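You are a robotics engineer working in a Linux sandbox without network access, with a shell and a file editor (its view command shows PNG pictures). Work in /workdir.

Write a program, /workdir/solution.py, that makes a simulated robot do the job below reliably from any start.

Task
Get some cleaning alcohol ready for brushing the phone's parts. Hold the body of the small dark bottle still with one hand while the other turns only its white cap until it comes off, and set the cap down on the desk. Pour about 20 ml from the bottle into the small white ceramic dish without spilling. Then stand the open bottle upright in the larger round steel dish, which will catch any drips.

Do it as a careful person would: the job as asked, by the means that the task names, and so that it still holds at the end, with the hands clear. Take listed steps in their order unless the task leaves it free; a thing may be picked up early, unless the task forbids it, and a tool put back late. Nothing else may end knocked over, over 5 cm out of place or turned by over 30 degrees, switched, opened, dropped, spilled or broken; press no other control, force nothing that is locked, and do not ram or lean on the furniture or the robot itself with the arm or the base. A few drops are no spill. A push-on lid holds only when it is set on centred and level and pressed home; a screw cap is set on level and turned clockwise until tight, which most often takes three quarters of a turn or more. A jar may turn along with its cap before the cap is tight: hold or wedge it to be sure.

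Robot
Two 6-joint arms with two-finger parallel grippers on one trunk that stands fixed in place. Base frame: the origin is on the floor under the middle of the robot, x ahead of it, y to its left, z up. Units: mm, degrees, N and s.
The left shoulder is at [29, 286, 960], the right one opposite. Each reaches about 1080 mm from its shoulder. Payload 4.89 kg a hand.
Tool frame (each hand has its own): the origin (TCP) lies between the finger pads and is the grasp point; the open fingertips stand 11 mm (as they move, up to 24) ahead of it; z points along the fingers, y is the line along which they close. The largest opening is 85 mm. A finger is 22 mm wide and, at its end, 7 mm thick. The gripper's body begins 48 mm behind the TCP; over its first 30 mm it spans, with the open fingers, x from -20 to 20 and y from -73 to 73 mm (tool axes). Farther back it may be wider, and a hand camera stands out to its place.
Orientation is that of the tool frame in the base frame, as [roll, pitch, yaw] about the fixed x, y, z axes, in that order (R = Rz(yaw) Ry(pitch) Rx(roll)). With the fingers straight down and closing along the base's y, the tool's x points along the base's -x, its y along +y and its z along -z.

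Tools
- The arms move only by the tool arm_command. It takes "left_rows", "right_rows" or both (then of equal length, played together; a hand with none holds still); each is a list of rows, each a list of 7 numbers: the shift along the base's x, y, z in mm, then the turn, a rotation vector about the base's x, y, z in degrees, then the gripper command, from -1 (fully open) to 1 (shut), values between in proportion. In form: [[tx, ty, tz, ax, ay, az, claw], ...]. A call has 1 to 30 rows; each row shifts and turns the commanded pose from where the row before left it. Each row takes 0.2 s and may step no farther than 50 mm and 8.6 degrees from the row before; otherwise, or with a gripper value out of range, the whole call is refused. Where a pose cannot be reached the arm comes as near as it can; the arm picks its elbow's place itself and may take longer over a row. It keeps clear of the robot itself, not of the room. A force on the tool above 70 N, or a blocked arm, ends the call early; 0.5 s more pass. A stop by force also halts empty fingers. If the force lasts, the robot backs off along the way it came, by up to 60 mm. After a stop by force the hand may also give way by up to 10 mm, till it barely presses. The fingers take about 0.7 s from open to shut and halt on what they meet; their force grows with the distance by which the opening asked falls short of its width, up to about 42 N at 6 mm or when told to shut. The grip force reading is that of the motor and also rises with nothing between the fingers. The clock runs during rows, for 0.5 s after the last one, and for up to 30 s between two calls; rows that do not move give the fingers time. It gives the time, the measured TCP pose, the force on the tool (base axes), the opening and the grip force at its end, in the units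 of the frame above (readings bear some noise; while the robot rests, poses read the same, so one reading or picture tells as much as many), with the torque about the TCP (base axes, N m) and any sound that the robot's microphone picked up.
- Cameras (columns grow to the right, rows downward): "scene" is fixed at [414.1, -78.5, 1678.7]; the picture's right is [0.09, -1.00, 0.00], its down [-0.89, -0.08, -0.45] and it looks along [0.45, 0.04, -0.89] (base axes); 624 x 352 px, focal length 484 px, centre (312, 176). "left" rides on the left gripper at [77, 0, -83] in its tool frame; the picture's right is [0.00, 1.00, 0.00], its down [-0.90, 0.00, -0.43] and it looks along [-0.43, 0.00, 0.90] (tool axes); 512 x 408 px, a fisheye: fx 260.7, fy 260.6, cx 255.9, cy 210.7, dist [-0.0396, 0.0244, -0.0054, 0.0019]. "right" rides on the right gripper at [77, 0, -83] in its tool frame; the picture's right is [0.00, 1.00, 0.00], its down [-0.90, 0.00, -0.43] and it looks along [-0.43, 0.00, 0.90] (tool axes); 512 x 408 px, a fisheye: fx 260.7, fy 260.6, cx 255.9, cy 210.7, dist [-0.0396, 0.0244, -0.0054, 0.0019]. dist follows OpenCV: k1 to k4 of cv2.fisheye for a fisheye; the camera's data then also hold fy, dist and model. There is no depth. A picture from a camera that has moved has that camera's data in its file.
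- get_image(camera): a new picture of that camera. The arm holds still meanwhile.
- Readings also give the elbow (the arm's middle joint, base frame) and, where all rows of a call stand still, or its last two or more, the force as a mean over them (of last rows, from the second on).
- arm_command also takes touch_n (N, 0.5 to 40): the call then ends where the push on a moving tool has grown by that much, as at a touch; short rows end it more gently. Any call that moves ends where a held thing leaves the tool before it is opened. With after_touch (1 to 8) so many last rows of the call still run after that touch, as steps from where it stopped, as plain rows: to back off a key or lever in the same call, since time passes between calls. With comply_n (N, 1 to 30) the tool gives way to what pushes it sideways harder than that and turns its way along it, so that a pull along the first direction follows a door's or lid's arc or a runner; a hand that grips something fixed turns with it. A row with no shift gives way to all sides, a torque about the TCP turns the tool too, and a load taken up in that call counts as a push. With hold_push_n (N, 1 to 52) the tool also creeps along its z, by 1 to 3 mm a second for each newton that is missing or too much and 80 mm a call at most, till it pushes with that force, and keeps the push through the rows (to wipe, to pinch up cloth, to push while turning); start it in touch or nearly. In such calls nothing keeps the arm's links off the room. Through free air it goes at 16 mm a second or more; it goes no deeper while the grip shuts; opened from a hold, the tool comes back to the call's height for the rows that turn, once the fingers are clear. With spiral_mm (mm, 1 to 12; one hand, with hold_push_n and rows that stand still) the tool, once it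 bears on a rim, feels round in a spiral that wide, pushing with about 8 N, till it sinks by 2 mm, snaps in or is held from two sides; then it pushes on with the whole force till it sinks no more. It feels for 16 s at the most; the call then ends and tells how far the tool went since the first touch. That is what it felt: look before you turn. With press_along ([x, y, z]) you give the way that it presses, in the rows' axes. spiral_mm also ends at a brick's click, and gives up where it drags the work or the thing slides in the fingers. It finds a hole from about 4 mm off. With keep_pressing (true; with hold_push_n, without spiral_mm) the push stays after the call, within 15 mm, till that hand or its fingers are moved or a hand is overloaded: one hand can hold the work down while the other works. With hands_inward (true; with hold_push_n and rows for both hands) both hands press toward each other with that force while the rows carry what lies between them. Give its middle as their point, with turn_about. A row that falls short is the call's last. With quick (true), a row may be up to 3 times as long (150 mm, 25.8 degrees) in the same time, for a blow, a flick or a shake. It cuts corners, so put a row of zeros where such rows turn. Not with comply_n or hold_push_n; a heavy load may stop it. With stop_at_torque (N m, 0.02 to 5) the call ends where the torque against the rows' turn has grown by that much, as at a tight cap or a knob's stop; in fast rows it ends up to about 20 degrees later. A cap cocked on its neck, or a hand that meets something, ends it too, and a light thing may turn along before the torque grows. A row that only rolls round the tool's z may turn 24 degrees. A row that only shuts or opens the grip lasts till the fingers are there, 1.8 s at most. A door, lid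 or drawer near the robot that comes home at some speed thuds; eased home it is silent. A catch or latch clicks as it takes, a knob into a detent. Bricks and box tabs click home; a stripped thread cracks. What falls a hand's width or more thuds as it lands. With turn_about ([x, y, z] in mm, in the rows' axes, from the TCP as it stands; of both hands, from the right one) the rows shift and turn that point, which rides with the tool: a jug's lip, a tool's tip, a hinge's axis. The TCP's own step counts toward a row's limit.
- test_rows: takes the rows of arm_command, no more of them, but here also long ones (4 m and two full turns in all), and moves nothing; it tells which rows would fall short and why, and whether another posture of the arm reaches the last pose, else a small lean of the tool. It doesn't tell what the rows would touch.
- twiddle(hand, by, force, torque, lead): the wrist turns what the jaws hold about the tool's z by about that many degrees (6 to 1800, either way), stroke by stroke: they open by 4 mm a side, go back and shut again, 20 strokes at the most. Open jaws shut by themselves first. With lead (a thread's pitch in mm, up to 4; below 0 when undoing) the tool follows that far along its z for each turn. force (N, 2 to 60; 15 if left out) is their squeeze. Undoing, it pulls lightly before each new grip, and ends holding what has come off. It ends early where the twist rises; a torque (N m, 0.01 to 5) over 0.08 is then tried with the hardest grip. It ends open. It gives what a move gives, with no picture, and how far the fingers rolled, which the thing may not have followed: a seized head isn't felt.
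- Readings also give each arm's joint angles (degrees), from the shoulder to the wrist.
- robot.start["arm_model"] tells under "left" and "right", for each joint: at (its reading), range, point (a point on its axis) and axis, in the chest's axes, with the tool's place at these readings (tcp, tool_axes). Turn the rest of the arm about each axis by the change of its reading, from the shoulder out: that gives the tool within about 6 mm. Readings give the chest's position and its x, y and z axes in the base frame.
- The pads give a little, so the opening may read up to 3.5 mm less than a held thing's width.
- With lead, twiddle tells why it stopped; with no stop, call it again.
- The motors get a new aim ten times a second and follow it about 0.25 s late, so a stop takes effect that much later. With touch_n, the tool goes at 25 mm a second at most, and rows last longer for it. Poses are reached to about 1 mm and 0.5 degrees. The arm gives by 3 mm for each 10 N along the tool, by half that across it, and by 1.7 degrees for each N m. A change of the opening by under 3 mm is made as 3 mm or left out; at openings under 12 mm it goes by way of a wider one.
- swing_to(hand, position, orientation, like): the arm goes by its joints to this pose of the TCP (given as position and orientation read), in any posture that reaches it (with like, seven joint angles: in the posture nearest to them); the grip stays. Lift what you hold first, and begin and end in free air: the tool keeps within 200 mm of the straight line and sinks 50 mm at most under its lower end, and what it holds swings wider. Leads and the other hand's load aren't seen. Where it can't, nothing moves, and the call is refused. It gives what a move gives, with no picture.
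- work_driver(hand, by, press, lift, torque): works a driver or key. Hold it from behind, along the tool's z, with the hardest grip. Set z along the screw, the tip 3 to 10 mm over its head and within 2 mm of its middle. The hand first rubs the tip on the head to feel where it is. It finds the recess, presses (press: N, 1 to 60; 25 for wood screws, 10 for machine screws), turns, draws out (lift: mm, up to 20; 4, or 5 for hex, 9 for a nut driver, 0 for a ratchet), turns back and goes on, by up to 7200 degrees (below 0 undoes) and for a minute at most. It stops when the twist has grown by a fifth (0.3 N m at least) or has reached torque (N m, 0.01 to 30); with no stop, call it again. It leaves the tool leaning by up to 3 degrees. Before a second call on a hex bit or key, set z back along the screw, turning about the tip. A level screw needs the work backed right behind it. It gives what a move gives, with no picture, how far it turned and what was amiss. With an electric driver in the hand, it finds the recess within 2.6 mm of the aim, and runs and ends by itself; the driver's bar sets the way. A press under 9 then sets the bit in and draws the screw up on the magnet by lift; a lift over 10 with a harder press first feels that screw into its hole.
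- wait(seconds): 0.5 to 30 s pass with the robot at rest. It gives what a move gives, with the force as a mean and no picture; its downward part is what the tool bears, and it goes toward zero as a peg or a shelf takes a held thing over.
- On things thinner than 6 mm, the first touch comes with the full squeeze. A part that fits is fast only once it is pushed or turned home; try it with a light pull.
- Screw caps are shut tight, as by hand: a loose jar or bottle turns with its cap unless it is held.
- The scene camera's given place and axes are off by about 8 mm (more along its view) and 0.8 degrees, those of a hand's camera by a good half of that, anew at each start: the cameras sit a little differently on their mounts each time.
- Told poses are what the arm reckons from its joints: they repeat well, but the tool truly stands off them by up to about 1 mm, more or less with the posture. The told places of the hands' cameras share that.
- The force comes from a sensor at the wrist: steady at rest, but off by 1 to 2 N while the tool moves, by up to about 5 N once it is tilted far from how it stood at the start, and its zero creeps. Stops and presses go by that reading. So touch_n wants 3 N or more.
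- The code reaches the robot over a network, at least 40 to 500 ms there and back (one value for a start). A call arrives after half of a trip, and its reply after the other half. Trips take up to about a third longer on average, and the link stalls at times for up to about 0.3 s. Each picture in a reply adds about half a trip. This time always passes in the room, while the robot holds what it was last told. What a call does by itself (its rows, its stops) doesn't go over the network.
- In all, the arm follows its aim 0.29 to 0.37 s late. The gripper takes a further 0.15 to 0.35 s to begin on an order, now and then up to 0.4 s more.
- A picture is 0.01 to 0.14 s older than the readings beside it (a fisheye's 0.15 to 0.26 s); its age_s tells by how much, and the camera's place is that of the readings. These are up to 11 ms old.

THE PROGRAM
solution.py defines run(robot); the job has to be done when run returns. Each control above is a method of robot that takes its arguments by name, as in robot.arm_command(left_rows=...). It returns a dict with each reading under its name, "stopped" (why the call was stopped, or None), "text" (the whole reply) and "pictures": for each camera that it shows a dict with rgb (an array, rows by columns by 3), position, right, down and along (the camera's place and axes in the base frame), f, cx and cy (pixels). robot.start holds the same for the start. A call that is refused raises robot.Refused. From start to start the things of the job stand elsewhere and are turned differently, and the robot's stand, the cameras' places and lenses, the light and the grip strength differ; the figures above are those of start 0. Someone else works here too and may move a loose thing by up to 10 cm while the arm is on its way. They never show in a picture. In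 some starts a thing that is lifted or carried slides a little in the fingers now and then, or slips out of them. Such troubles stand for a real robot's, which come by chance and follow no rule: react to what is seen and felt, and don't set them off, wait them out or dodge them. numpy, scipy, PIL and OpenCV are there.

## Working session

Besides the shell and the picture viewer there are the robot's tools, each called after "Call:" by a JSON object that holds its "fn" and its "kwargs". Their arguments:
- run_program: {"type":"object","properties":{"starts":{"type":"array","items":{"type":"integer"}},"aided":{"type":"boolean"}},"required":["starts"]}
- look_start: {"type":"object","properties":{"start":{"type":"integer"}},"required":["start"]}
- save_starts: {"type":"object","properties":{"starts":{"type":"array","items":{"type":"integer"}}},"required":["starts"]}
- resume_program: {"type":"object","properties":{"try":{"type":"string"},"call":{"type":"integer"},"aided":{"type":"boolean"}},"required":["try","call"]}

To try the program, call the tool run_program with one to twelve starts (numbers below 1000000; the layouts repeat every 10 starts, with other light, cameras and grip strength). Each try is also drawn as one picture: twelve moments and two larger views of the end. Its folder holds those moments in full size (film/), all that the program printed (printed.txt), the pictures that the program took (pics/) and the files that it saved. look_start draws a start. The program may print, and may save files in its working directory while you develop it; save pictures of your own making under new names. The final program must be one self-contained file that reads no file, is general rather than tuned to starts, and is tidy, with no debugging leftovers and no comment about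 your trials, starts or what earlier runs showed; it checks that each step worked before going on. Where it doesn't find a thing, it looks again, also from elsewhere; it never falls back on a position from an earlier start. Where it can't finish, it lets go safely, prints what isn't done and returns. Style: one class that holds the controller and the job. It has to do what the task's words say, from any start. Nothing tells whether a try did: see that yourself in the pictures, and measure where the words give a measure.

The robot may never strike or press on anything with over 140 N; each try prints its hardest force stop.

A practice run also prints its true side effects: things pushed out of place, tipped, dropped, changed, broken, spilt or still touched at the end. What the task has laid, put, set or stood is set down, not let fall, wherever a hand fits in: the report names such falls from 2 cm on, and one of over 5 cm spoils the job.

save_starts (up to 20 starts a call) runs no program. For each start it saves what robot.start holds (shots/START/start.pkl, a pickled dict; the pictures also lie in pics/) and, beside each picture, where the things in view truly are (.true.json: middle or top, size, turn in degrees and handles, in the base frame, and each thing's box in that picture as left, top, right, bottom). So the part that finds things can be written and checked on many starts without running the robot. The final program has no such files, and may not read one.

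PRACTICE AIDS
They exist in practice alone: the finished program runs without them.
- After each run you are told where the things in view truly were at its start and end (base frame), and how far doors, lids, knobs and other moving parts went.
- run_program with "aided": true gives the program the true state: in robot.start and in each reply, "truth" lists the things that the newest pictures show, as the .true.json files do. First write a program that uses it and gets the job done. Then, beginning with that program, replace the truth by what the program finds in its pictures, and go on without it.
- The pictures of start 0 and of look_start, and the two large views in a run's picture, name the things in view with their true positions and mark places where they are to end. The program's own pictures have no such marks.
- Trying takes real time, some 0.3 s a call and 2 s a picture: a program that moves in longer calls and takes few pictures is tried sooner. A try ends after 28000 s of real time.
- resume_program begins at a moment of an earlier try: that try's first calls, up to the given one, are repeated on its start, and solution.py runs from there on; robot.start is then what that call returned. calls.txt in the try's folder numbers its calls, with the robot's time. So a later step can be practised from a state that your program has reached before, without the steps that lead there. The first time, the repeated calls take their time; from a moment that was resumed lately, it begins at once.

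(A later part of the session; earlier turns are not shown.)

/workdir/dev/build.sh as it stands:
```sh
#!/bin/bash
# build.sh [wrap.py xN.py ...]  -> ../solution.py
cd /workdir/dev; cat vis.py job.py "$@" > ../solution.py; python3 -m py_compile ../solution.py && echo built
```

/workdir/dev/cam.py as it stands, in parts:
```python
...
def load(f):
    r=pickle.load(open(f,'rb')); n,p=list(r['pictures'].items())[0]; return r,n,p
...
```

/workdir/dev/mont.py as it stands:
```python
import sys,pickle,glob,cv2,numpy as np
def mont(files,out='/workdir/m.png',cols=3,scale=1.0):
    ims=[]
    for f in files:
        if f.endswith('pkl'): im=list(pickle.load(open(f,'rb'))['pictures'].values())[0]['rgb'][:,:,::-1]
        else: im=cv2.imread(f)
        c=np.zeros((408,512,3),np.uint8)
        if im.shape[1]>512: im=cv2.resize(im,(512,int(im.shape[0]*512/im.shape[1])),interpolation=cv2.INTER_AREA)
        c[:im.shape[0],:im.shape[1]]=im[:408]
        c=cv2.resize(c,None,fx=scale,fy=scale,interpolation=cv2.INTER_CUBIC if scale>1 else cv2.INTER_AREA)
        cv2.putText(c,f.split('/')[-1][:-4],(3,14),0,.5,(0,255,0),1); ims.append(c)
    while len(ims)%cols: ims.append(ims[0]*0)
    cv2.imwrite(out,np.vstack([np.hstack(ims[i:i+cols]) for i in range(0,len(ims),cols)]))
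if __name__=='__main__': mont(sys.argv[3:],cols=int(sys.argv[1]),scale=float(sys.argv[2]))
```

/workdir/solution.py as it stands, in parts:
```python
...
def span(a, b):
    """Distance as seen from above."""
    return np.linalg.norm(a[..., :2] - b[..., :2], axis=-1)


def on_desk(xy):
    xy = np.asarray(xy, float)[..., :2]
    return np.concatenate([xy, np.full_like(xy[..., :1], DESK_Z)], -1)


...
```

Call:
{"fn": "run_program", "kwargs": {"starts": [130,132,133,135,137,141,144,146,148,149], "aided": true}}

```text
start 130: the program ran to its end; ended at 359 s after 193 calls; force stops 0; side effects: none; picture: runs/022_start130/film.png
truly, at the start (base frame, mm): alcohol bottle middle [841.0, -53.0, 806.0], turned 113.0 degrees; small wash dish middle [782.0, -264.0, 765.0], turned -15.0 degrees; steel parts dish middle [825.0, 181.0, 771.0], turned 18.0 degrees; bottle cap middle [841.0, -53.0, 857.0], turned 113.0 degrees
truly, at the end (base frame, mm): alcohol bottle middle [789.0, 198.0, 820.0], turned 115.0 degrees; small wash dish middle [782.0, -264.0, 765.0], turned -15.0 degrees; steel parts dish middle [825.0, 181.0, 771.0], turned 18.0 degrees; new phone battery middle [850.0, -650.0, 753.0], turned -78.0 degrees
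truly, parts that move: curved tweezers leg turns from 0 (shut) to 6 (open) degrees: -0 at the start, -0 to -0 on the way, -0 at the end; screwdriver swivel turns from 0 (shut) to 360 (open) degrees: 0 at the start, 0 to 0 on the way, 0 at the end; long volume key slides from 0 (shut) to 1 (open) mm: -0 at the start, -0 to -0 on the way, -0 at the end; phone power key slides from 0 (shut) to 1 (open) mm: -0 at the start, -0 to -0 on the way, -0 at the end; charger switch slides from 0 (shut) to 14 (open) mm: 0 at the start, 0 to 0 on the way, 0 at the end; straight tweezers leg turns from 0 (shut) to 8 (open) degrees: -0 at the start, -0 to -0 on the way, -0 at the end
Trouble in pouring 20 ml into the ceramic dish: the ceramic dish is not under the lip
Trouble in pouring 20 ml into the ceramic dish: the ceramic dish is not where it was
By the level in the bottle, 19.0 ml are poured.
The open bottle stands in the steel dish.

start 132: the program ran to its end; ended at 365 s after 227 calls; force stops 0; side effects: none; picture: runs/022_start132/film.png
truly, at the start (base frame, mm): alcohol bottle middle [762.0, -42.0, 806.0], turned -130.0 degrees; small wash dish middle [826.0, -213.0, 765.0], turned 60.0 degrees; steel parts dish middle [819.0, 242.0, 771.0], turned -75.0 degrees; bottle cap middle [762.0, -42.0, 857.0], turned -130.0 degrees; metal spudger middle [981.0, -280.0, 754.0], turned -158.0 degrees; curved tweezers middle [971.0, -330.0, 758.0], turned 138.0 degrees; curved tweezers leg middle [980.0, -329.0, 756.0], turned to -0.0 degrees (shut 0.0, open 6.0); old phone battery middle [970.0, 200.0, 753.0], turned -16.0 degrees; speaker module middle [971.0, 165.0, 757.0], turned 26.0 degrees; blue double brush middle [988.0, -253.0, 759.0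], turned -63.0 degrees; black board cover middle [954.0, 130.0, 752.0], turned 159.0 degrees; charger switch middle [975.0, -499.0, 770.0], slid to 0.0 (shut 0.0, open 14.0); opened phone middle [962.0, -107.0, 753.0], turned -82.0 degrees
truly, at the end (base frame, mm): alcohol bottle middle [813.0, 238.0, 820.0], turned -124.0 degrees; small wash dish middle [826.0, -213.0, 765.0], turned 60.0 degrees; steel parts dish middle [819.0, 242.0, 771.0], turned -74.0 degrees; bottle cap middle [812.0, 116.0, 759.0], turned 48.0 degrees; new phone battery middle [850.0, -650.0, 753.0], turned -78.0 degrees
truly, parts that move: curved tweezers leg turns from 0 (shut) to 6 (open) degrees: -0 at the start, -0 to -0 on the way, -0 at the end; charger switch slides from 0 (shut) to 14 (open) mm: 0 at the start, 0 to 0 on the way, 0 at the end; screwdriver swivel turns from 0 (shut) to 360 (open) degrees: 0 at the start, 0 to 0 on the way, 0 at the end; long volume key slides from 0 (shut) to 1 (open) mm: -0 at the start, -0 to -0 on the way, -0 at the end; phone power key slides from 0 (shut) to 1 (open) mm: -0 at the start, -0 to -0 on the way, -0 at the end
Trouble in pouring 20 ml into the ceramic dish: the ceramic dish is not under the lip
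Trouble in pouring 20 ml into the ceramic dish: the bottle has slid too far in the fingers
By the level in the bottle, 19.9 ml are poured.
Trouble in standing the bottle in the steel dish: the right hand was stopped: stopped in row 5 (right hand): the force on the tool changed by as much as was asked; the commanded pose now lies on the row's line, as far along as the tool got
The open bottle stands in the steel dish.

start 133: the program ran to its end; ended at 321 s after 173 calls; force stops 0; side effects: none; picture: runs/022_start133/film.png
truly, at the start (base frame, mm): alcohol bottle middle [841.0, -153.0, 806.0], turned -39.0 degrees; small wash dish middle [858.0, -343.0, 765.0], turned 96.0 degrees; steel parts dish middle [871.0, 64.0, 771.0], turned 112.0 degrees; bottle cap middle [841.0, -153.0, 857.0], turned -39.0 degrees
truly, at the end (base frame, mm): alcohol bottle middle [832.0, 35.0, 820.0], turned -44.0 degrees; small wash dish middle [858.0, -343.0, 765.0], turned 96.0 degrees; steel parts dish middle [866.0, 65.0, 771.0], turned 119.0 degrees; bottle cap middle [874.0, 192.0, 759.0], turned 148.0 degrees
truly, parts that move: curved tweezers leg turns from 0 (shut) to 6 (open) degrees: -0 at the start, -0 to -0 on the way, -0 at the end; screwdriver swivel turns from 0 (shut) to 360 (open) degrees: 0 at the start, 0 to 0 on the way, 0 at the end; long volume key slides from 0 (shut) to 1 (open) mm: -0 at the start, -0 to -0 on the way, -0 at the end; straight tweezers leg turns from 0 (shut) to 8 (open) degrees: -0 at the start, -0 to -0 on the way, -0 at the end; phone power key slides from 0 (shut) to 1 (open) mm: -0 at the start, -0 to -0 on the way, -0 at the end; broad tweezers leg turns from 0 (shut) to 4 (open) degrees: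 -0 at the start, -0 to -0 on the way, -0 at the end; charger switch slides from 0 (shut) to 14 (open) mm: 0 at the start, 0 to 0 on the way, 0 at the end
Trouble in pouring 20 ml into the ceramic dish: the ceramic dish is not under the lip
Trouble in pouring 20 ml into the ceramic dish: the bottle has slid too far in the fingers
By the level in the bottle, 20.0 ml are poured.
The open bottle stands in the steel dish.

start 135: the program ran to its end; ended at 328 s after 179 calls; force stops 0; side effects: none; picture: runs/022_start135/film.png
truly, at the start (base frame, mm): alcohol bottle middle [820.0, 22.0, 806.0], turned -78.0 degrees; small wash dish middle [751.0, -277.0, 765.0], turned 71.0 degrees; steel parts dish middle [776.0, 228.0, 771.0], turned 84.0 degrees; bottle cap middle [820.0, 22.0, 857.0], turned -78.0 degrees; metal spudger middle [931.0, -330.0, 754.0], turned -158.0 degrees; blue double brush middle [938.0, -303.0, 759.0], turned -63.0 degrees; opened phone middle [912.0, -157.0, 753.0], turned -82.0 degrees; curved tweezers middle [921.0, -380.0, 758.0], turned 138.0 degrees; curved tweezers leg middle [930.0, -379.0, 756.0], turned to -0.0 degrees (shut 0.0, open 6.0)
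truly, at the end (base frame, mm): alcohol bottle middle [767.0, 223.0, 820.0], turned -92.0 degrees; small wash dish middle [751.0, -277.0, 765.0], turned 71.0 degrees; steel parts dish middle [776.0, 228.0, 771.0], turned 84.0 degrees; bottle cap middle [739.0, 110.0, 759.0], turned 102.0 degrees; curved tweezers middle [921.0, -380.0, 758.0], turned 138.0 degrees; curved tweezers leg middle [930.0, -379.0, 756.0], turned to -0.0 degrees (shut 0.0, open 6.0); metal spudger middle [931.0, -330.0, 754.0], turned -158.0 degrees; charger switch middle [925.0, -549.0, 770.0], slid to 0.0 (shut 0.0, open 14.0); blue double brush middle [938.0, -303.0, 759.0], turned -63.0 degrees
truly, parts that move: curved tweezers leg turns from 0 (shut) to 6 (open) degrees: -0 at the start, -0 to -0 on the way, -0 at the end; charger switch slides from 0 (shut) to 14 (open) mm: 0 at the start, 0 to 0 on the way, 0 at the end; screwdriver swivel turns from 0 (shut) to 360 (open) degrees: 0 at the start, 0 to 0 on the way, 0 at the end; long volume key slides from 0 (shut) to 1 (open) mm: -0 at the start, -0 to -0 on the way, -0 at the end; phone power key slides from 0 (shut) to 1 (open) mm: -0 at the start, -0 to -0 on the way, -0 at the end; straight tweezers leg turns from 0 (shut) to 8 (open) degrees: -0 at the start, -0 to -0 on the way, -0 at the end
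Trouble in pouring 20 ml into the ceramic dish: the bottle has slid too far in the fingers
By the level in the bottle, 20.5 ml are poured.
Trouble in standing the bottle in the steel dish: the right hand was stopped: stopped in row 5 (right hand): the force on the tool changed by as much as was asked; the commanded pose now lies on the row's line, as far along as the tool got
The open bottle stands in the steel dish.

start 137: the program ran to its end; ended at 435 s after 217 calls; force stops 0; side effects: none; picture: runs/022_start137/film.png
truly, at the start (base frame, mm): alcohol bottle middle [902.0, 218.0, 806.0], turned 113.0 degrees; small wash dish middle [882.0, -239.0, 765.0], turned 100.0 degrees; steel parts dish middle [866.0, 340.0, 771.0], turned 82.0 degrees
truly, at the end (base frame, mm): alcohol bottle middle [883.0, 379.0, 820.0], turned 124.0 degrees; small wash dish middle [882.0, -239.0, 765.0], turned 100.0 degrees; steel parts dish middle [866.0, 340.0, 771.0], turned 82.0 degrees; bottle cap middle [850.0, 180.0, 759.0], turned 100.0 degrees
truly, parts that move: screwdriver swivel turns from 0 (shut) to 360 (open) degrees: 0 at the start, 0 to 0 on the way, 0 at the end; long volume key slides from 0 (shut) to 1 (open) mm: -0 at the start, -0 to -0 on the way, -0 at the end; phone power key slides from 0 (shut) to 1 (open) mm: -0 at the start, -0 to -0 on the way, -0 at the end; curved tweezers leg turns from 0 (shut) to 6 (open) degrees: -0 at the start, -0 to -0 on the way, -0 at the end; straight tweezers leg turns from 0 (shut) to 8 (open) degrees: -0 at the start, -0 to -0 on the way, -0 at the end; charger switch slides from 0 (shut) to 14 (open) mm: 0 at the start, 0 to 0 on the way, 0 at the end; broad tweezers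 leg turns from 0 (shut) to 4 (open) degrees: -0 at the start, -0 to -0 on the way, -0 at the end
Trouble in pouring 20 ml into the ceramic dish: the ceramic dish is not under the lip
By the level in the bottle, 20.2 ml are poured.
The open bottle stands in the steel dish.

start 141: the program ran to its end; ended at 470 s after 363 calls; force stops 0; side effects: parts dish was pushed out of place; alcohol bottle is still touched; parts dish is still touched; picture: runs/022_start141/film.png
truly, at the start (base frame, mm): alcohol bottle middle [860.0, -130.0, 806.0], turned 110.0 degrees; small wash dish middle [839.0, -331.0, 765.0], turned -82.0 degrees; steel parts dish middle [879.0, 324.0, 771.0], turned -174.0 degrees; bottle cap middle [860.0, -130.0, 857.0], turned 110.0 degrees
truly, at the end (base frame, mm): alcohol bottle middle [872.0, 76.0, 825.0], turned 121.0 degrees; small wash dish middle [839.0, -331.0, 765.0], turned -82.0 degrees; steel parts dish middle [846.0, 114.0, 773.0], turned -114.0 degrees; bottle cap middle [834.0, 28.0, 759.0], turned -68.0 degrees; black board cover middle [1004.0, 180.0, 752.0], turned 159.0 degrees; opened phone middle [1012.0, -57.0, 753.0], turned -82.0 degrees; speaker module middle [1021.0, 215.0, 757.0], turned 26.0 degrees; old phone battery middle [1020.0, 250.0, 753.0], turned -16.0 degrees; white back cover middle [1118.0, 46.0, 754.0], turned 136.0 degrees; precision screwdriver middle [1094.0, -143.0, 757.0], turned -144.0 degrees; screwdriver swivel middle [1150.0, -103.0, 758.0], turned to 0.0 degrees (shut 0.0, open 360.0); blue double brush middle [1038.0, -203.0, 759.0], turned -63.0 degrees; metal spudger middle [1031.0, -230.0, 754.0], turned -158.0 degrees; blue wiping cloth middle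 [1226.0, -16.0, 770.0], its own corners [[1203.0, 50.0, 751.0], [1166.0, -47.0, 751.0], [1255.0, -83.0, 782.0], [1289.0, 13.0, 782.0]], 94% lying open; curved tweezers leg middle [1030.0, -280.0, 756.0], turned to -0.0 degrees (shut 0.0, open 6.0); curved tweezers middle [1021.0, -280.0, 758.0], turned 138.0 degrees
truly, parts that move: curved tweezers leg turns from 0 (shut) to 6 (open) degrees: -0 at the start, -0 to -0 on the way, -0 at the end; charger switch slides from 0 (shut) to 14 (open) mm: 0 at the start, 0 to 0 on the way, 0 at the end; screwdriver swivel turns from 0 (shut) to 360 (open) degrees: 0 at the start, 0 to 0 on the way, 0 at the end; straight tweezers leg turns from 0 (shut) to 8 (open) degrees: -0 at the start, -0 to -0 on the way, -0 at the end; long volume key slides from 0 (shut) to 1 (open) mm: -0 at the start, -0 to -0 on the way, -0 at the end; phone power key slides from 0 (shut) to 1 (open) mm: -0 at the start, -0 to -0 on the way, -0 at the end
 bottle in the steel dish: the left hand found no level place to set down on
Trouble in letting go: the left hand was stopped: stopped in row 3 (left hand): the force on the tool changed by as much as was asked; the commanded pose now lies on the row's line, as far along as the tool got
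Trouble in letting go: the left hand was stopped: stopped in row 2 (left hand): the force on the tool changed by as much as was asked; the commanded pose now lies on the row's line, as far along as the tool got
Trouble in letting go: the left hand was stopped: stopped in row 2 (left hand): the force on the tool changed by as much as was asked; the commanded pose now lies on the row's line, as far along as the tool got
Trouble in standing the bottle in the steel dish: the left hand was stopped: stopped in row 2 (left hand): the force on the tool changed by as much as was asked; the commanded pose now lies on the row's line, as far along as the tool got
Trouble in letting go: the left hand was stopped: stopped in row 2 (left hand): the force on the tool changed by as much as was asked; the commanded pose now lies on the row's line, as far along as the tool got
Trouble in letting go: the left hand was stopped: stopped in row 2 (left hand): the force on the tool changed by as much as was asked; the commanded pose now lies on the row's line, as far along as the tool got
Trouble in letting go: the left hand was stopped: stopped in row 2 (left hand): the force on the tool changed by as much as was asked; the commanded pose now lies on the row's line, as far along as the tool got
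Trouble in standing the bottle in the steel dish: the left hand was stopped: stopped in row 2 (left hand): the force on the tool changed by as much as was asked; the commanded pose now lies on the row's line, as far along as the tool got
Trouble in letting go: the left hand was stopped: stopped in row 2 (left hand): the force on the tool changed by as much as was asked; the commanded pose now lies on the row's line, as far along as the tool got
Trouble in letting go: the left hand was stopped: stopped in row 2 (left hand): the force on the tool changed by as much as was asked; the commanded pose now lies on the row's line, as far along as the tool got
Trouble in letting go: the left hand was stopped: stopped in row 2 (left hand): the force on the tool changed by as much as was asked; the commanded pose now lies on the row's line, as far along as the tool got
Not done: standing the bottle in the steel dish

start 144: the program ran to its end; ended at 342 s after 244 calls; force stops 0; side effects: parts dish was pushed out of place; picture: runs/022_start144/film.png
truly, at the start (base frame, mm): alcohol bottle middle [818.0, -46.0, 806.0], turned -2.0 degrees; small wash dish middle [837.0, -354.0, 765.0], turned 84.0 degrees; steel parts dish middle [810.0, 191.0, 771.0], turned -72.0 degrees; bottle cap middle [818.0, -46.0, 857.0], turned -2.0 degrees
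truly, at the end (base frame, mm): alcohol bottle middle [847.0, 159.0, 820.0], turned 21.0 degrees; small wash dish middle [837.0, -354.0, 765.0], turned 84.0 degrees; steel parts dish middle [858.0, 164.0, 771.0], turned -30.0 degrees; bottle cap middle [813.0, 320.0, 759.0], turned 176.0 degrees; new phone battery middle [850.0, -600.0, 753.0], turned -78.0 degrees
truly, parts that move: curved tweezers leg turns from 0 (shut) to 6 (open) degrees: -0 at the start, -0 to -0 on the way, -0 at the end; screwdriver swivel turns from 0 (shut) to 360 (open) degrees: 0 at the start, 0 to 0 on the way, 0 at the end; straight tweezers leg turns from 0 (shut) to 8 (open) degrees: -0 at the start, -0 to -0 on the way, -0 at the end; phone power key slides from 0 (shut) to 1 (open) mm: -0 at the start, -0 to -0 on the way, -0 at the end; long volume key slides from 0 (shut) to 1 (open) mm: -0 at the start, -0 to -0 on the way, -0 at the end; charger switch slides from 0 (shut) to 14 (open) mm: 0 at the start, 0 to 0 on the way, 0 at the end; broad tweezers leg turns from 0 (shut) to 4 (open) degrees: -0 at the start, -0 to -0 on the way, -0 at the end
Trouble in pouring 20 ml into the ceramic dish: the ceramic dish is not under the lip
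By the level in the bottle, 20.2 ml are poured.
Trouble in standing the bottle in the steel dish: the right hand found no level place to set down on
Trouble in letting go: the right hand was stopped: stopped in row 6 (right hand): the force on the tool changed by as much as was asked; the commanded pose now lies on the row's line, as far along as the tool got
Trouble in letting go: the right hand was stopped: stopped in row 3 (right hand): the force on the tool changed by as much as was asked; the commanded pose now lies on the row's line, as far along as the tool got
Trouble in letting go: the right hand was stopped: stopped in row 3 (right hand): the force on the tool changed by as much as was asked; the commanded pose now lies on the row's line, as far along as the tool got
Trouble in standing the bottle in the steel dish: the steel dish is not where it was
Trouble in letting go: the right hand found no level place to set down on
Trouble in letting go: the right hand was stopped: stopped in row 3 (right hand): the force on the tool changed by as much as was asked; the commanded pose now lies on the row's line, as far along as the tool got
The open bottle stands in the steel dish.

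start 146: the program ran to its end; ended at 439 s after 247 calls; force stops 0; side effects: alcohol bottle tipped; picture: runs/022_start146/film.png
truly, at the start (base frame, mm): alcohol bottle middle [826.0, -62.0, 806.0], turned -102.0 degrees; small wash dish middle [796.0, -291.0, 765.0], turned -112.0 degrees; steel parts dish middle [774.0, 224.0, 771.0], turned 7.0 degrees; bottle cap middle [826.0, -62.0, 857.0], turned -102.0 degrees; metal spudger middle [931.0, -280.0, 754.0], turned -158.0 degrees
truly, at the end (base frame, mm): alcohol bottle middle [760.0, 181.0, 804.0], turned -24.0 degrees; small wash dish middle [796.0, -291.0, 765.0], turned -112.0 degrees; steel parts dish middle [770.0, 236.0, 771.0], turned 14.0 degrees; new phone battery middle [800.0, -650.0, 753.0], turned -78.0 degrees; curved tweezers middle [921.0, -330.0, 758.0], turned 138.0 degrees; curved tweezers leg middle [930.0, -329.0, 756.0], turned to -0.0 degrees (shut 0.0, open 6.0); metal spudger middle [931.0, -280.0, 754.0], turned -158.0 degrees
truly, parts that move: curved tweezers leg turns from 0 (shut) to 6 (open) degrees: -0 at the start, -0 to -0 on the way, -0 at the end; charger switch slides from 0 (shut) to 14 (open) mm: 0 at the start, 0 to 0 on the way, 0 at the end; screwdriver swivel turns from 0 (shut) to 360 (open) degrees: 0 at the start, 0 to 0 on the way, 0 at the end; phone power key slides from 0 (shut) to 1 (open) mm: -0 at the start, -0 to -0 on the way, -0 at the end; straight tweezers leg turns from 0 (shut) to 8 (open) degrees: -0 at the start, -0 to -0 on the way, -0 at the end; long volume key slides from 0 (shut) to 1 (open) mm: -0 at the start, -0 to -0 on the way, -0 at the end; broad tweezers leg turns from 0 (shut) to 4 (open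) degrees: -0 at the start, -0 to -0 on the way, -0 at the end
Trouble in pouring 20 ml into the ceramic dish: the ceramic dish is not under the lip
By the level in the bottle, 22.2 ml are poured.
Trouble in standing the bottle in the steel dish: the right hand was stopped: stopped in row 5 (right hand): the force on the tool changed by as much as was asked; the commanded pose now lies on the row's line, as far along as the tool got
Trouble in letting go: the right hand was stopped: stopped in row 5 (right hand): the force on the tool changed by as much as was asked; the commanded pose now lies on the row's line, as far along as the tool got
Trouble in letting go: the right hand was stopped: stopped in row 3 (right hand): the force on the tool changed by as much as was asked; the commanded pose now lies on the row's line, as far along as the tool got
Trouble in letting go: the right hand was stopped: stopped in row 3 (right hand): the force on the tool changed by as much as was asked; the commanded pose now lies on the row's line, as far along as the tool got
Trouble in standing the bottle in the steel dish: the steel dish is not where it was
Trouble in standing the bottle in the steel dish: the bottle is not where it was
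Trouble in standing the bottle in the steel dish: not found: bottle
Trouble in standing the bottle in the steel dish: not found: bottle
Trouble in standing the bottle in the steel dish: not found: bottle
Not done: standing the bottle in the steel dish

start 148: the program ran to its end; ended at 450 s after 296 calls; force stops 0; side effects: alcohol bottle tipped; picture: runs/022_start148/film.png
truly, at the start (base frame, mm): alcohol bottle middle [770.0, 90.0, 806.0], turned -60.0 degrees; small wash dish middle [817.0, -170.0, 765.0], turned -164.0 degrees; steel parts dish middle [825.0, 283.0, 771.0], turned -104.0 degrees; bottle cap middle [770.0, 90.0, 857.0], turned -60.0 degrees; metal spudger middle [981.0, -230.0, 754.0], turned -158.0 degrees
truly, at the end (base frame, mm): alcohol bottle middle [785.0, 245.0, 803.0], turned -49.0 degrees; small wash dish middle [817.0, -170.0, 765.0], turned -164.0 degrees; steel parts dish middle [825.0, 282.0, 771.0], turned -104.0 degrees; new phone battery middle [850.0, -600.0, 753.0], turned -78.0 degrees; bottle cap middle [926.0, 389.0, 759.0], turned 121.0 degrees
truly, parts that move: curved tweezers leg turns from 0 (shut) to 6 (open) degrees: -0 at the start, -0 to -0 on the way, -0 at the end; screwdriver swivel turns from 0 (shut) to 360 (open) degrees: 0 at the start, 0 to 0 on the way, 0 at the end; long volume key slides from 0 (shut) to 1 (open) mm: -0 at the start, -0 to -0 on the way, -0 at the end; phone power key slides from 0 (shut) to 1 (open) mm: -0 at the start, -0 to -0 on the way, -0 at the end; charger switch slides from 0 (shut) to 14 (open) mm: 0 at the start, 0 to 0 on the way, 0 at the end; straight tweezers leg turns from 0 (shut) to 8 (open) degrees: -0 at the start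, -0 to -0 on the way, -0 at the end
Trouble in pouring 20 ml into the ceramic dish: the ceramic dish is not under the lip
Trouble in pouring 20 ml into the ceramic dish: the ceramic dish is not where it was
By the level in the bottle, 20.7 ml are poured.
Trouble in standing the bottle in the steel dish: the bottle is not seen standing in the dish
Trouble in standing the bottle in the steel dish: the bottle is not where it was
Trouble in standing the bottle in the steel dish: not found: bottle
Trouble in standing the bottle in the steel dish: not found: bottle
Trouble in standing the bottle in the steel dish: not found: bottle
Trouble in standing the bottle in the steel dish: not found: bottle
Not done: standing the bottle in the steel dish

start 149: the program ran to its end; ended at 311 s after 191 calls; force stops 0; side effects: none; picture: runs/022_start149/film.png
truly, at the start (base frame, mm): alcohol bottle middle [843.0, 27.0, 806.0], turned -67.0 degrees; small wash dish middle [778.0, -215.0, 765.0], turned -108.0 degrees; steel parts dish middle [817.0, 234.0, 771.0], turned -93.0 degrees; bottle cap middle [843.0, 27.0, 857.0], turned -67.0 degrees
truly, at the end (base frame, mm): alcohol bottle middle [809.0, 229.0, 820.0], turned -59.0 degrees; small wash dish middle [778.0, -215.0, 765.0], turned -108.0 degrees; steel parts dish middle [817.0, 234.0, 771.0], turned -93.0 degrees
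truly, parts that move: curved tweezers leg turns from 0 (shut) to 6 (open) degrees: -0 at the start, -0 to -0 on the way, -0 at the end; screwdriver swivel turns from 0 (shut) to 360 (open) degrees: 0 at the start, 0 to 0 on the way, 0 at the end; long volume key slides from 0 (shut) to 1 (open) mm: -0 at the start, -0 to -0 on the way, -0 at the end; phone power key slides from 0 (shut) to 1 (open) mm: -0 at the start, -0 to -0 on the way, -0 at the end
Trouble in pouring 20 ml into the ceramic dish: the ceramic dish is not under the lip
By the level in the bottle, 20.7 ml are poured.
Trouble in standing the bottle in the steel dish: the right hand was stopped: stopped in row 6 (right hand): the force on the tool changed by as much as was asked; the commanded pose now lies on the row's line, as far along as the tool got
The open bottle stands in the steel dish.
```

```bash
cd /workdir/dev; ./build.sh; md5sum ../solution.py; for s in 141 144 146 148; do echo "=== $s"; grep -n -A22 "NUDGE steel" ../runs/022_start$s/log.txt | cut -c1-210; done
```

```text
built
224c03bd647605cdeafbad921edfa551  ../solution.py
=== 141
274:NUDGE steel [55.8 40.8]
275-#215 t322 move/carry arm_c l [900.  268.1 862.8] [-179.5  -79.7  -10.6] F [-4.5  4.   1.5] o 34.4 39.8 q [ -2  47   0  81  28 -78  -2]  
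276- look v059 left carry mount [-1.9 -5.5 -3.9]
277-   held [ 0.3 -0.8 -1.1 10.5] 0.75 tilt 0.2 err [ 0.1  0.9 -0.2] true tilt 0
278-   fit steel [939.7 360.8] 0.10 err [60.7 36.8]
279-   locate steel 1 [954.4 476.6] 0.18 err [ 75.4 152.6]
280-#218 t326 move/carry arm_c l [922.2 354.7 862.1] [179.1 -79.4  -3.1] F [-4.7  4.4  0.4] o 34.4 39.5 q [ -8  48   0  79  26 -78  -2]  
281- look v060 left carry mount [-1.9 -5.5 -3.9]
282-   held [ 0.2 -0.7 -1.7 10.5] 0.72 tilt 0.2 err [0.6 0.5 0.3] true tilt 1
283-   fit steel [937.4 369.2] 0.04 err [58.4 45.2]
284-   locate steel 1 [943.1 264.8] 0.20 err [ 64.1 -59.2]
285-#221 t329 move/carry arm_c l [924.5 364.9 862.4] [179.2 -79.4  -2.7] F [-4.4  4.1  0.1] o 34.4 40.0 q [ -9  49   0  78  26 -78  -2]  
286- look v061 left carry mount [-1.9 -5.5 -3.9]
287-   held [ 0.2 -0.9 -1.7 10.5] 0.73 tilt 0.2 err [-0.1  0.7  0.4] true tilt 1
288-   fit steel [946.9 363.9] 0.03 err [67.9 39.9]
289-   locate steel 1 [945.8 269.8] 0.19 err [ 66.8 -54.2]
290-#224 t332 move/stand_bottle arm_c l [924.7 364.8 849.4] [179.1 -79.4  -2.6] F [-4.8  4.   3.4] o 34.4 40.3 q [ -9  50   0  78  27 -78  -2] stopped in row 5 (left hand): the force on the tool changed by as m
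291-      TEXT left joints allow a turn about the tool's z of: [170.0, -170.0] stopped in row 5 (left hand): the force on the tool changed by as much as was asked; the commanded pose now lies on the row's line,
292-LET GO Traceback (most recent call last):
293-  File "solution.py", line 1116, in stow
294-    self.stand_bottle()
295-    ~~~~~~~~~~~~~~~~~^^
296-  File "solution.py", line 847, in stand_bottle
=== 144
190:NUDGE steel [65.1 18.9]
191-#145 t227 move/carry arm_c r [842.3 135.6 865.1] [-179.7  -76.3   35.2] F [0.1 1.8 2.4] o 33.1 37.0 q [ 25  61   0  51   8 -80  -2]  
192- look v041 right carry mount [1.5 2.7 3. ]
193-   held [-2.3 -0.1 -2.2 13.5] 0.71 tilt 0.2 err [ 0.1 -0.1 -0. ] true tilt 0
194-   fit steel [865.  200.7] 0.12 err [55.   9.7]
195-   locate steel 1 [890.5 294.8] 0.20 err [ 80.5 103.8]
196-#148 t231 move/carry arm_c r [867.4 205.4 865.4] [-179.   -76.6   36.5] F [-0.5  1.4  2.5] o 33.1 37.0 q [ 28  74   0  24  -6 -81  -2]  
197- look v042 right carry mount [1.5 2.7 3. ]
198-   held [-2.6  0.6 -2.  13.5] 0.64 tilt 0.3 err [-0.2 -0.6 -0.3] true tilt 0
199-   fit steel [887.2 207.6] 0.12 err [77.2 16.6]
200-   locate steel 1 [838.  300.2] 0.19 err [ 28.  109.2]
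201-MOVED steel parts dish [810.0, 191.0, 771.0] [814.0, 191.0, 777.0] call 151 t 234.3
202-#151 t234 move/stand_bottle arm_c r [866.6 206.1 836.9] [-178.9  -76.5   36.4] F [-2.1  1.1  4.5] o 33.1 36.9 q [ 28  76   0  24  -3 -81  -2]  
203-MOVED scrap board cover [1227.0, -29.0, 759.0] [1235.0, -35.0, 762.0] call 153 t None
204- look v043 right stand_bottle mount [1.5 2.7 3. ]
205-   held [-2.6  0.2 -1.5 13.5] 0.65 tilt 0.3 err [ 0.2 -0.  -0.8] true tilt 0
206-MOVED scrap board cover [1235.0, -35.0, 762.0] [1227.0, -29.0, 759.0] call 154 t 236.6
207-MOVED scrap board cover [1227.0, -29.0, 759.0] [1235.0, -35.0, 762.0] call 154 t 236.6
208-#154 t237 move/stand_bottle arm_c r [866.3 205.3 834.5] [-178.8  -76.5   36.3] F [-2.1  0.8  4.5] o 33.1 36.8 q [ 28  76   0  25  -3 -81  -2]  
209-MOVED scrap board cover [1235.0, -35.0, 762.0] [1227.0, -29.0, 759.0] call 155 t 237.8
210-MOVED scrap board cover [1227.0, -29.0, 759.0] [1235.0, -35.0, 762.0] call 155 t 237.8
211-#155 t238 lower/stand_bottle arm_c r [865.8 205.1 834.1] [-178.1  -76.    35.6] F [-2.7  1.6  3.5] o 33.1 37.1 q [ 28  76   0  25  -4 -81  -2] stopped in row 3 (right hand): the force on the tool changed by
212-      TEXT right joints allow a turn about the tool's z of: [170.0, -170.0] stopped in row 3 (right hand): the force on the tool changed by as much as was asked; the commanded pose now lies on the row's lin
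=== 146
182:NUDGE steel [-33.2  53. ]
183-#137 t262 move/carry arm_c r [754.4 176.2 860.7] [179.5 -79.1  40.9] F [1.3 0.8 0. ] o 33.9 36.2 q [ 29  55   0  66  20 -79  -2]  
184- look v038 right carry mount [ 1.1 -3.3 -2.3]
185-   held [ 0.7  0.8 -3.  10.8] 0.71 tilt 0.2 err [ 0.9 -1.3  0.6] true tilt 1
186-   fit steel [739.3 281.7] 0.20 err [-34.7  57.7]
187-   locate steel 1 [642.8 369.1] 0.22 err [-131.2  145.1]
188-#140 t267 move/carry arm_c r [735.6 263.4 860.6] [-179.9  -79.1   45.1] F [1.9 1.4 0.4] o 33.9 36.9 q [ 35  61   0  53  13 -80  -2]  
189- look v039 right carry mount [ 1.1 -3.3 -2.3]
190-   held [ 0.8  0.8 -3.5 10.8] 0.76 tilt 0.2 err [ 1.  -1.6  0.6] true tilt 1
191-   fit steel [736.  282.5] 0.03 err [-38.   58.5]
192-   locate steel 1 [834.  202.8] 0.22 err [ 60.  -21.2]
193-#143 t271 move/carry arm_c r [733.4 275.1 860.8] [-179.9  -79.1   45.6] F [2.  0.5 0.3] o 33.9 36.4 q [ 35  62   0  51  12 -80  -2]  
194- look v040 right carry mount [ 1.1 -3.3 -2.3]
195-   held [ 1.   0.8 -3.3 10.8] 0.77 tilt 0.2 err [ 0.9 -0.7  0.8] true tilt 1
196-   fit steel [738.3 291.3] 0.02 err [-35.7  67.3]
197-   locate steel 1 [832.5 196.4] 0.22 err [ 58.5 -27.6]
198-#146 t275 move/stand_bottle arm_c r [733.6 275.3 849.2] [-179.9  -79.4   45.6] F [1.6 0.5 2.9] o 33.9 35.9 q [ 35  63   0  51  13 -80  -2] stopped in row 5 (right hand): the force on the tool changed by as 
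199-      TEXT right joints allow a turn about the tool's z of: [170.0, -170.0] stopped in row 5 (right hand): the force on the tool changed by as much as was asked; the commanded pose now lies on the row's lin
200-LET GO Traceback (most recent call last):
201-  File "solution.py", line 1116, in stow
202-    self.stand_bottle()
203-    ~~~~~~~~~~~~~~~~~^^
204-  File "solution.py", line 847, in stand_bottle
=== 148
268:NUDGE steel [ -9.  -56.5]
269-#202 t313 move/carry arm_c l [804.8 230.  863.7] [-179.4  -80.   -15. ] F [-1.4 -0.6 -1.2] o 33.9 36.7 q [  0  39   0  99  37 -76  -3]  
270- look v055 left carry mount [-1.3 -1.7  4.7]
271-   held [-0.8  0.1 -1.4 10.2] 0.77 tilt 0.3 err [-0.7  0.1 -0.4] true tilt 0
272-   fit steel [812.3 226.1] 0.00 err [-12.7 -56.9]
273-   locate steel 1 None 0.00 
274-MOVED steel parts dish [825.0, 283.0, 771.0] [823.0, 279.0, 778.0] call 205 t 316.9
275-#205 t317 move/stand_bottle arm_c l [805.1 230.4 834.3] [179.2 -79.6 -13.6] F [-0.5  1.4  0.5] o 33.9 36.8 q [  0  42   0  99  40 -76  -3]  
276- look v056 left stand_bottle mount [-1.3 -1.7  4.7]
277-   held [-0.8  0.1 -1.6 10. ] 0.73 tilt 0.4 err [-0.6 -0.2 -0.7] true tilt 1
278-#208 t319 move/stand_bottle arm_c l [805.6 229.7 832.7] [178.1 -80.  -12.5] F [-0.5  1.5  0.9] o 33.9 36.9 q [  0  42   0  99  40 -75  -2]  
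279-MOVED steel parts dish [823.0, 278.0, 779.0] [821.0, 273.0, 784.0] call 209 t 321.2
280-#209 t321 lower/stand_bottle arm_c l [805.5 230.  822.1] [177.6 -80.  -12. ] F [-0.2  0.5  1.7] o 33.9 36.9 q [  0  43   0  99  42 -75  -2] stopped in row 6 (left hand): the force on the tool changed by as 
281-      TEXT left joints allow a turn about the tool's z of: [170.0, -170.0] stopped in row 6 (left hand): the force on the tool changed by as much as was asked; the commanded pose now lies on the row's line,
282-MOVED steel parts dish [821.0, 273.0, 784.0] [825.0, 282.0, 771.0] call 210 t 322.8
283-#210 t323 release_bottle/stand_bottle arm_c l [805.2 229.9 821.6] [177.6 -80.  -12. ] F [-0.8 -0.7 -0.9] o 45.6 0.0 q [  0  43   0  99  42 -75  -2]  
284-#211 t325 release_bottle/stand_bottle arm_c l [805.2 229.9 821.6] [177.6 -80.  -12. ] F [-0.7 -0.5 -1.2] o 85.1 0.2 q [  0  43   0  99  42 -75  -2]  
285-MOVED alcohol bottle [800.0, 219.0, 815.0] [785.0, 245.0, 803.0] call 212 t 326.9
286-#212 t327 move/back_away arm_c l [700.  256.3 857.3] [177.6 -79.9 -12. ] F [-1.   0.  -1.1] o 85.1 0.1 q [ -4  30   0 118  47 -72  -3]  
287- look v057 left attempt mount [-1.  -1.5  5. ]
288-   fit steel [800.7 226.9] 0.24 err [-24.3 -55.1]
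289-   locate steel 1 [824.1 285.1] 0.61 err [-0.9  3.1]
290-   fit bottle [804.6 224.9] 0.20 err [ 19.6 -20.1]
```

```bash
cd /workdir; sed -n 60,100p dev/wrap.py; grep -H "MOVED" runs/*/log.txt | grep -v "^runs/0\(19\|22\)" | cut -c1-200 | head -40
```

```text
        v = super().look(hand); s.n += 1; tag = s.tag or _sys._getframe(3 if _sys._getframe(2).f_code.co_name == 'check_grip' else 2).f_code.co_name
        keep = {k: x for k, x in v.items() if k not in ('grey', 'tint', 'clear')}
        _pk.dump(dict(view=keep, pictures={hand: keep}, hand=hand, opening=s.now[hand+'_opening'], truth=dict(s.truth), place=dict(s.place), hold=s.hold, holder=s.holder, capped=s.capped, mount=s.mount[hand], time=s.now['time'], calls=s.calls), open(f'v{s.n:03d}_{hand[0]}_{tag}.pkl', 'wb'))
        L(f' look v{s.n:03d} {hand} {tag} mount', s.mount[hand]); return v
    def run_off(s, level, goal):
        L(f'RUNOFF so far {(s.full_level-level)*ML_PER_MM:.1f} level {level:.1f} goal {goal:.1f} tilt {spill_tilt(goal):.1f}'); super().run_off(level, goal)
    def dash(s, level):
        L(f'DASH so far {(s.full_level-level)*ML_PER_MM:.1f} level {level:.1f}'); super().dash(level)
    def let_go(s):
        L('LET GO', _tb.format_exc(limit=-3)); super().let_go()
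def run(robot):
    global _log
    _log = open('log.txt', 'w')
    try: Dev(robot).run(); L('END poured', 0, 'full', Dev.me.full_level, 't', Dev.me.now['time'], 'calls', Dev.me.calls)
    except Exception: print('CRASH', _tb.format_exc(limit=-2))
runs/013_start46/log.txt:MOVED bottle cap [769.0, 49.0, 761.0] [772.0, 46.0, 759.0] call 39 t 90.0
runs/016_start105/log.txt:MOVED scrap board cover [1177.0, -129.0, 759.0] [1185.0, -135.0, 762.0] call 80 t 164.9
runs/016_start105/log.txt:MOVED scrap board cover [1185.0, -135.0, 762.0] [1177.0, -129.0, 759.0] call 81 t 166.3
runs/016_start105/log.txt:MOVED scrap board cover [1177.0, -129.0, 759.0] [1185.0, -135.0, 762.0] call 81 t 166.3
runs/016_start105/log.txt:MOVED scrap board cover [1185.0, -135.0, 762.0] [1177.0, -129.0, 759.0] call 82 t None
runs/016_start105/log.txt:MOVED scrap board cover [1177.0, -129.0, 759.0] [1185.0, -135.0, 762.0] call 82 t None
runs/016_start105/log.txt:MOVED scrap board cover [1185.0, -135.0, 762.0] [1177.0, -129.0, 759.0] call 83 t 170.9
runs/016_start105/log.txt:MOVED scrap board cover [1177.0, -129.0, 759.0] [1185.0, -135.0, 762.0] call 83 t 170.9
runs/016_start105/log.txt:MOVED scrap board cover [1185.0, -135.0, 762.0] [1177.0, -129.0, 759.0] call 84 t 173.4
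runs/016_start105/log.txt:MOVED scrap board cover [1177.0, -129.0, 759.0] [1185.0, -135.0, 762.0] call 84 t 173.4
runs/016_start105/log.txt:MOVED scrap board cover [1185.0, -135.0, 762.0] [1177.0, -129.0, 759.0] call 85 t 175.4
runs/016_start105/log.txt:MOVED scrap board cover [1177.0, -129.0, 759.0] [1185.0, -135.0, 762.0] call 85 t 175.4
runs/016_start105/log.txt:MOVED scrap board cover [1185.0, -135.0, 762.0] [1177.0, -129.0, 759.0] call 86 t 177.6
runs/016_start105/log.txt:MOVED scrap board cover [1177.0, -129.0, 759.0] [1185.0, -135.0, 762.0] call 86 t 177.6
runs/016_start105/log.txt:MOVED scrap board cover [1185.0, -135.0, 762.0] [1177.0, -129.0, 759.0] call 123 t 239.8
runs/016_start105/log.txt:MOVED scrap board cover [1177.0, -129.0, 759.0] [1185.0, -135.0, 762.0] call 126 t 245.8
runs/016_start105/log.txt:MOVED scrap board cover [1185.0, -135.0, 762.0] [1177.0, -129.0, 759.0] call 127 t 248.2
runs/016_start105/log.txt:MOVED scrap board cover [1177.0, -129.0, 759.0] [1185.0, -135.0, 762.0] call 127 t 248.2
runs/016_start105/log.txt:MOVED scrap board cover [1185.0, -135.0, 762.0] [1177.0, -129.0, 759.0] call 128 t 250.3
runs/017_start113/log.txt:MOVED bottle cap [853.0, 176.0, 759.0] [848.0, 176.0, 759.0] call 70 t 170.1
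runs/017_start113/log.txt:MOVED bottle cap [848.0, 176.0, 759.0] [848.0, 176.0, 809.0] call 71 t 172.5
runs/017_start113/log.txt:MOVED bottle cap [848.0, 176.0, 809.0] [866.0, 192.0, 809.0] call 72 t 175.5
runs/017_start113/log.txt:MOVED bottle cap [866.0, 192.0, 809.0] [866.0, 193.0, 774.0] call 75 t 179.4
runs/017_start113/log.txt:MOVED bottle cap [866.0, 193.0, 774.0] [866.0, 193.0, 759.0] call 76 t 182.0
runs/017_start115/log.txt:MOVED bottle cap [731.0, 105.0, 762.0] [726.0, 103.0, 762.0] call 82 t 163.7
runs/017_start115/log.txt:MOVED bottle cap [726.0, 103.0, 762.0] [726.0, 103.0, 811.0] call 83 t 165.5
runs/017_start115/log.txt:MOVED bottle cap [726.0, 103.0, 811.0] [758.0, 103.0, 811.0] call 84 t 168.0
runs/017_start115/log.txt:MOVED bottle cap [758.0, 103.0, 811.0] [758.0, 103.0, 776.0] call 87 t 171.0
runs/017_start115/log.txt:MOVED bottle cap [758.0, 103.0, 776.0] [758.0, 103.0, 762.0] call 88 t 173.2
runs/017_start116/log.txt:MOVED bottle cap [779.0, 48.0, 759.0] [772.0, 48.0, 759.0] call 91 t 155.0
runs/017_start116/log.txt:MOVED bottle cap [772.0, 48.0, 759.0] [772.0, 48.0, 808.0] call 92 t 156.6
runs/017_start116/log.txt:MOVED bottle cap [772.0, 48.0, 808.0] [771.0, 48.0, 774.0] call 93 t 157.7
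runs/017_start116/log.txt:MOVED bottle cap [771.0, 48.0, 774.0] [772.0, 48.0, 759.0] call 94 t 159.8
runs/017_start117/log.txt:MOVED bottle cap [856.0, 190.0, 759.0] [851.0, 190.0, 759.0] call 119 t 251.6
runs/017_start117/log.txt:MOVED bottle cap [851.0, 190.0, 759.0] [851.0, 190.0, 809.0] call 120 t 253.6
runs/017_start117/log.txt:MOVED bottle cap [851.0, 190.0, 809.0] [857.0, 184.0, 810.0] call 121 t 256.3
runs/017_start117/log.txt:MOVED bottle cap [857.0, 184.0, 809.0] [857.0, 184.0, 775.0] call 124 t 259.8
runs/017_start117/log.txt:MOVED bottle cap [857.0, 184.0, 775.0] [857.0, 184.0, 759.0] call 125 t 262.4
runs/017_start118/log.txt:MOVED bottle cap [851.0, 425.0, 761.0] [869.0, 420.0, 762.0] call 58 t 126.0
runs/017_start118/log.txt:MOVED bottle cap [869.0, 420.0, 762.0] [870.0, 418.0, 802.0] call 59 t 127.8
```

```bash
cd /workdir; python3 - <<'E'
import glob,pickle,numpy as np,sys,os
sys.path.insert(0,'/workdir')
import solution as S
rows=[]
for d in sorted(glob.glob('runs/01[4-9]_*')+glob.glob('runs/022_*')):
    fs=sorted(glob.glob(d+'/v*.pkl'))
    for f in fs:
        p=pickle.load(open(f,'rb'))
        if not p['holder'] or p['holder']!=p['hand'] or 'steel' not in p['place']: continue
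        t=p['truth'].get('steel parts dish')
        T=S.on_desk(t['centre']) if t else p['place']['steel']
        if S.span(p['view']['tcp'],T)<110:
            rows.append((f,float(S.span(p['view']['tcp'],T)),float(p['view']['tcp'][2]),bool(t)))
print(len(rows)); pickle.dump(rows,open('dev/over.pkl','wb'))
for r in rows[:14]: print(r)
E
```

```text
185
('runs/014_start50/v023_r_carry.pkl', 26.79048338496339, 862.1, True)
('runs/014_start50/v024_r_carry.pkl', 4.5, 862.8, True)
('runs/014_start50/v025_r_stand_bottle.pkl', 3.413209633175181, 833.3, True)
('runs/014_start52/v023_r_carry.pkl', 28.624814409878717, 863.7, True)
('runs/014_start52/v024_r_carry.pkl', 7.060453243241499, 864.1, True)
('runs/014_start52/v025_r_stand_bottle.pkl', 6.198386886924674, 834.6, True)
('runs/014_start53/v023_r_carry.pkl', 28.256149773102493, 864.4, True)
('runs/014_start53/v024_r_carry.pkl', 10.720074626605939, 864.6, True)
('runs/014_start53/v025_r_stand_bottle.pkl', 10.866922287382016, 835.3, True)
('runs/014_start54/v026_r_carry.pkl', 29.642030969554018, 863.8, True)
('runs/014_start54/v027_r_carry.pkl', 8.19878039710787, 863.5, True)
('runs/014_start54/v028_r_stand_bottle.pkl', 9.261209424259862, 834.9, True)
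('runs/014_start55/v024_r_carry.pkl', 32.28002478313795, 862.7, True)
('runs/014_start55/v025_r_carry.pkl', 11.8511602807489, 862.9, True)
```

```bash
cd /workdir; python3 dev/mont.py 3 1.0 runs/014_start50/v022_r_carry.pkl runs/014_start50/v023_r_carry.pkl runs/014_start50/v024_r_carry.pkl runs/014_start50/v025_r_stand_bottle.pkl runs/022_start148/v055_l_carry.pkl runs/022_start144/v042_r_carry.pkl runs/022_start146/v040_r_carry.pkl runs/022_start141/v061_l_carry.pkl runs/014_start53/v024_r_carry.pkl
```

```text
(no output)
```

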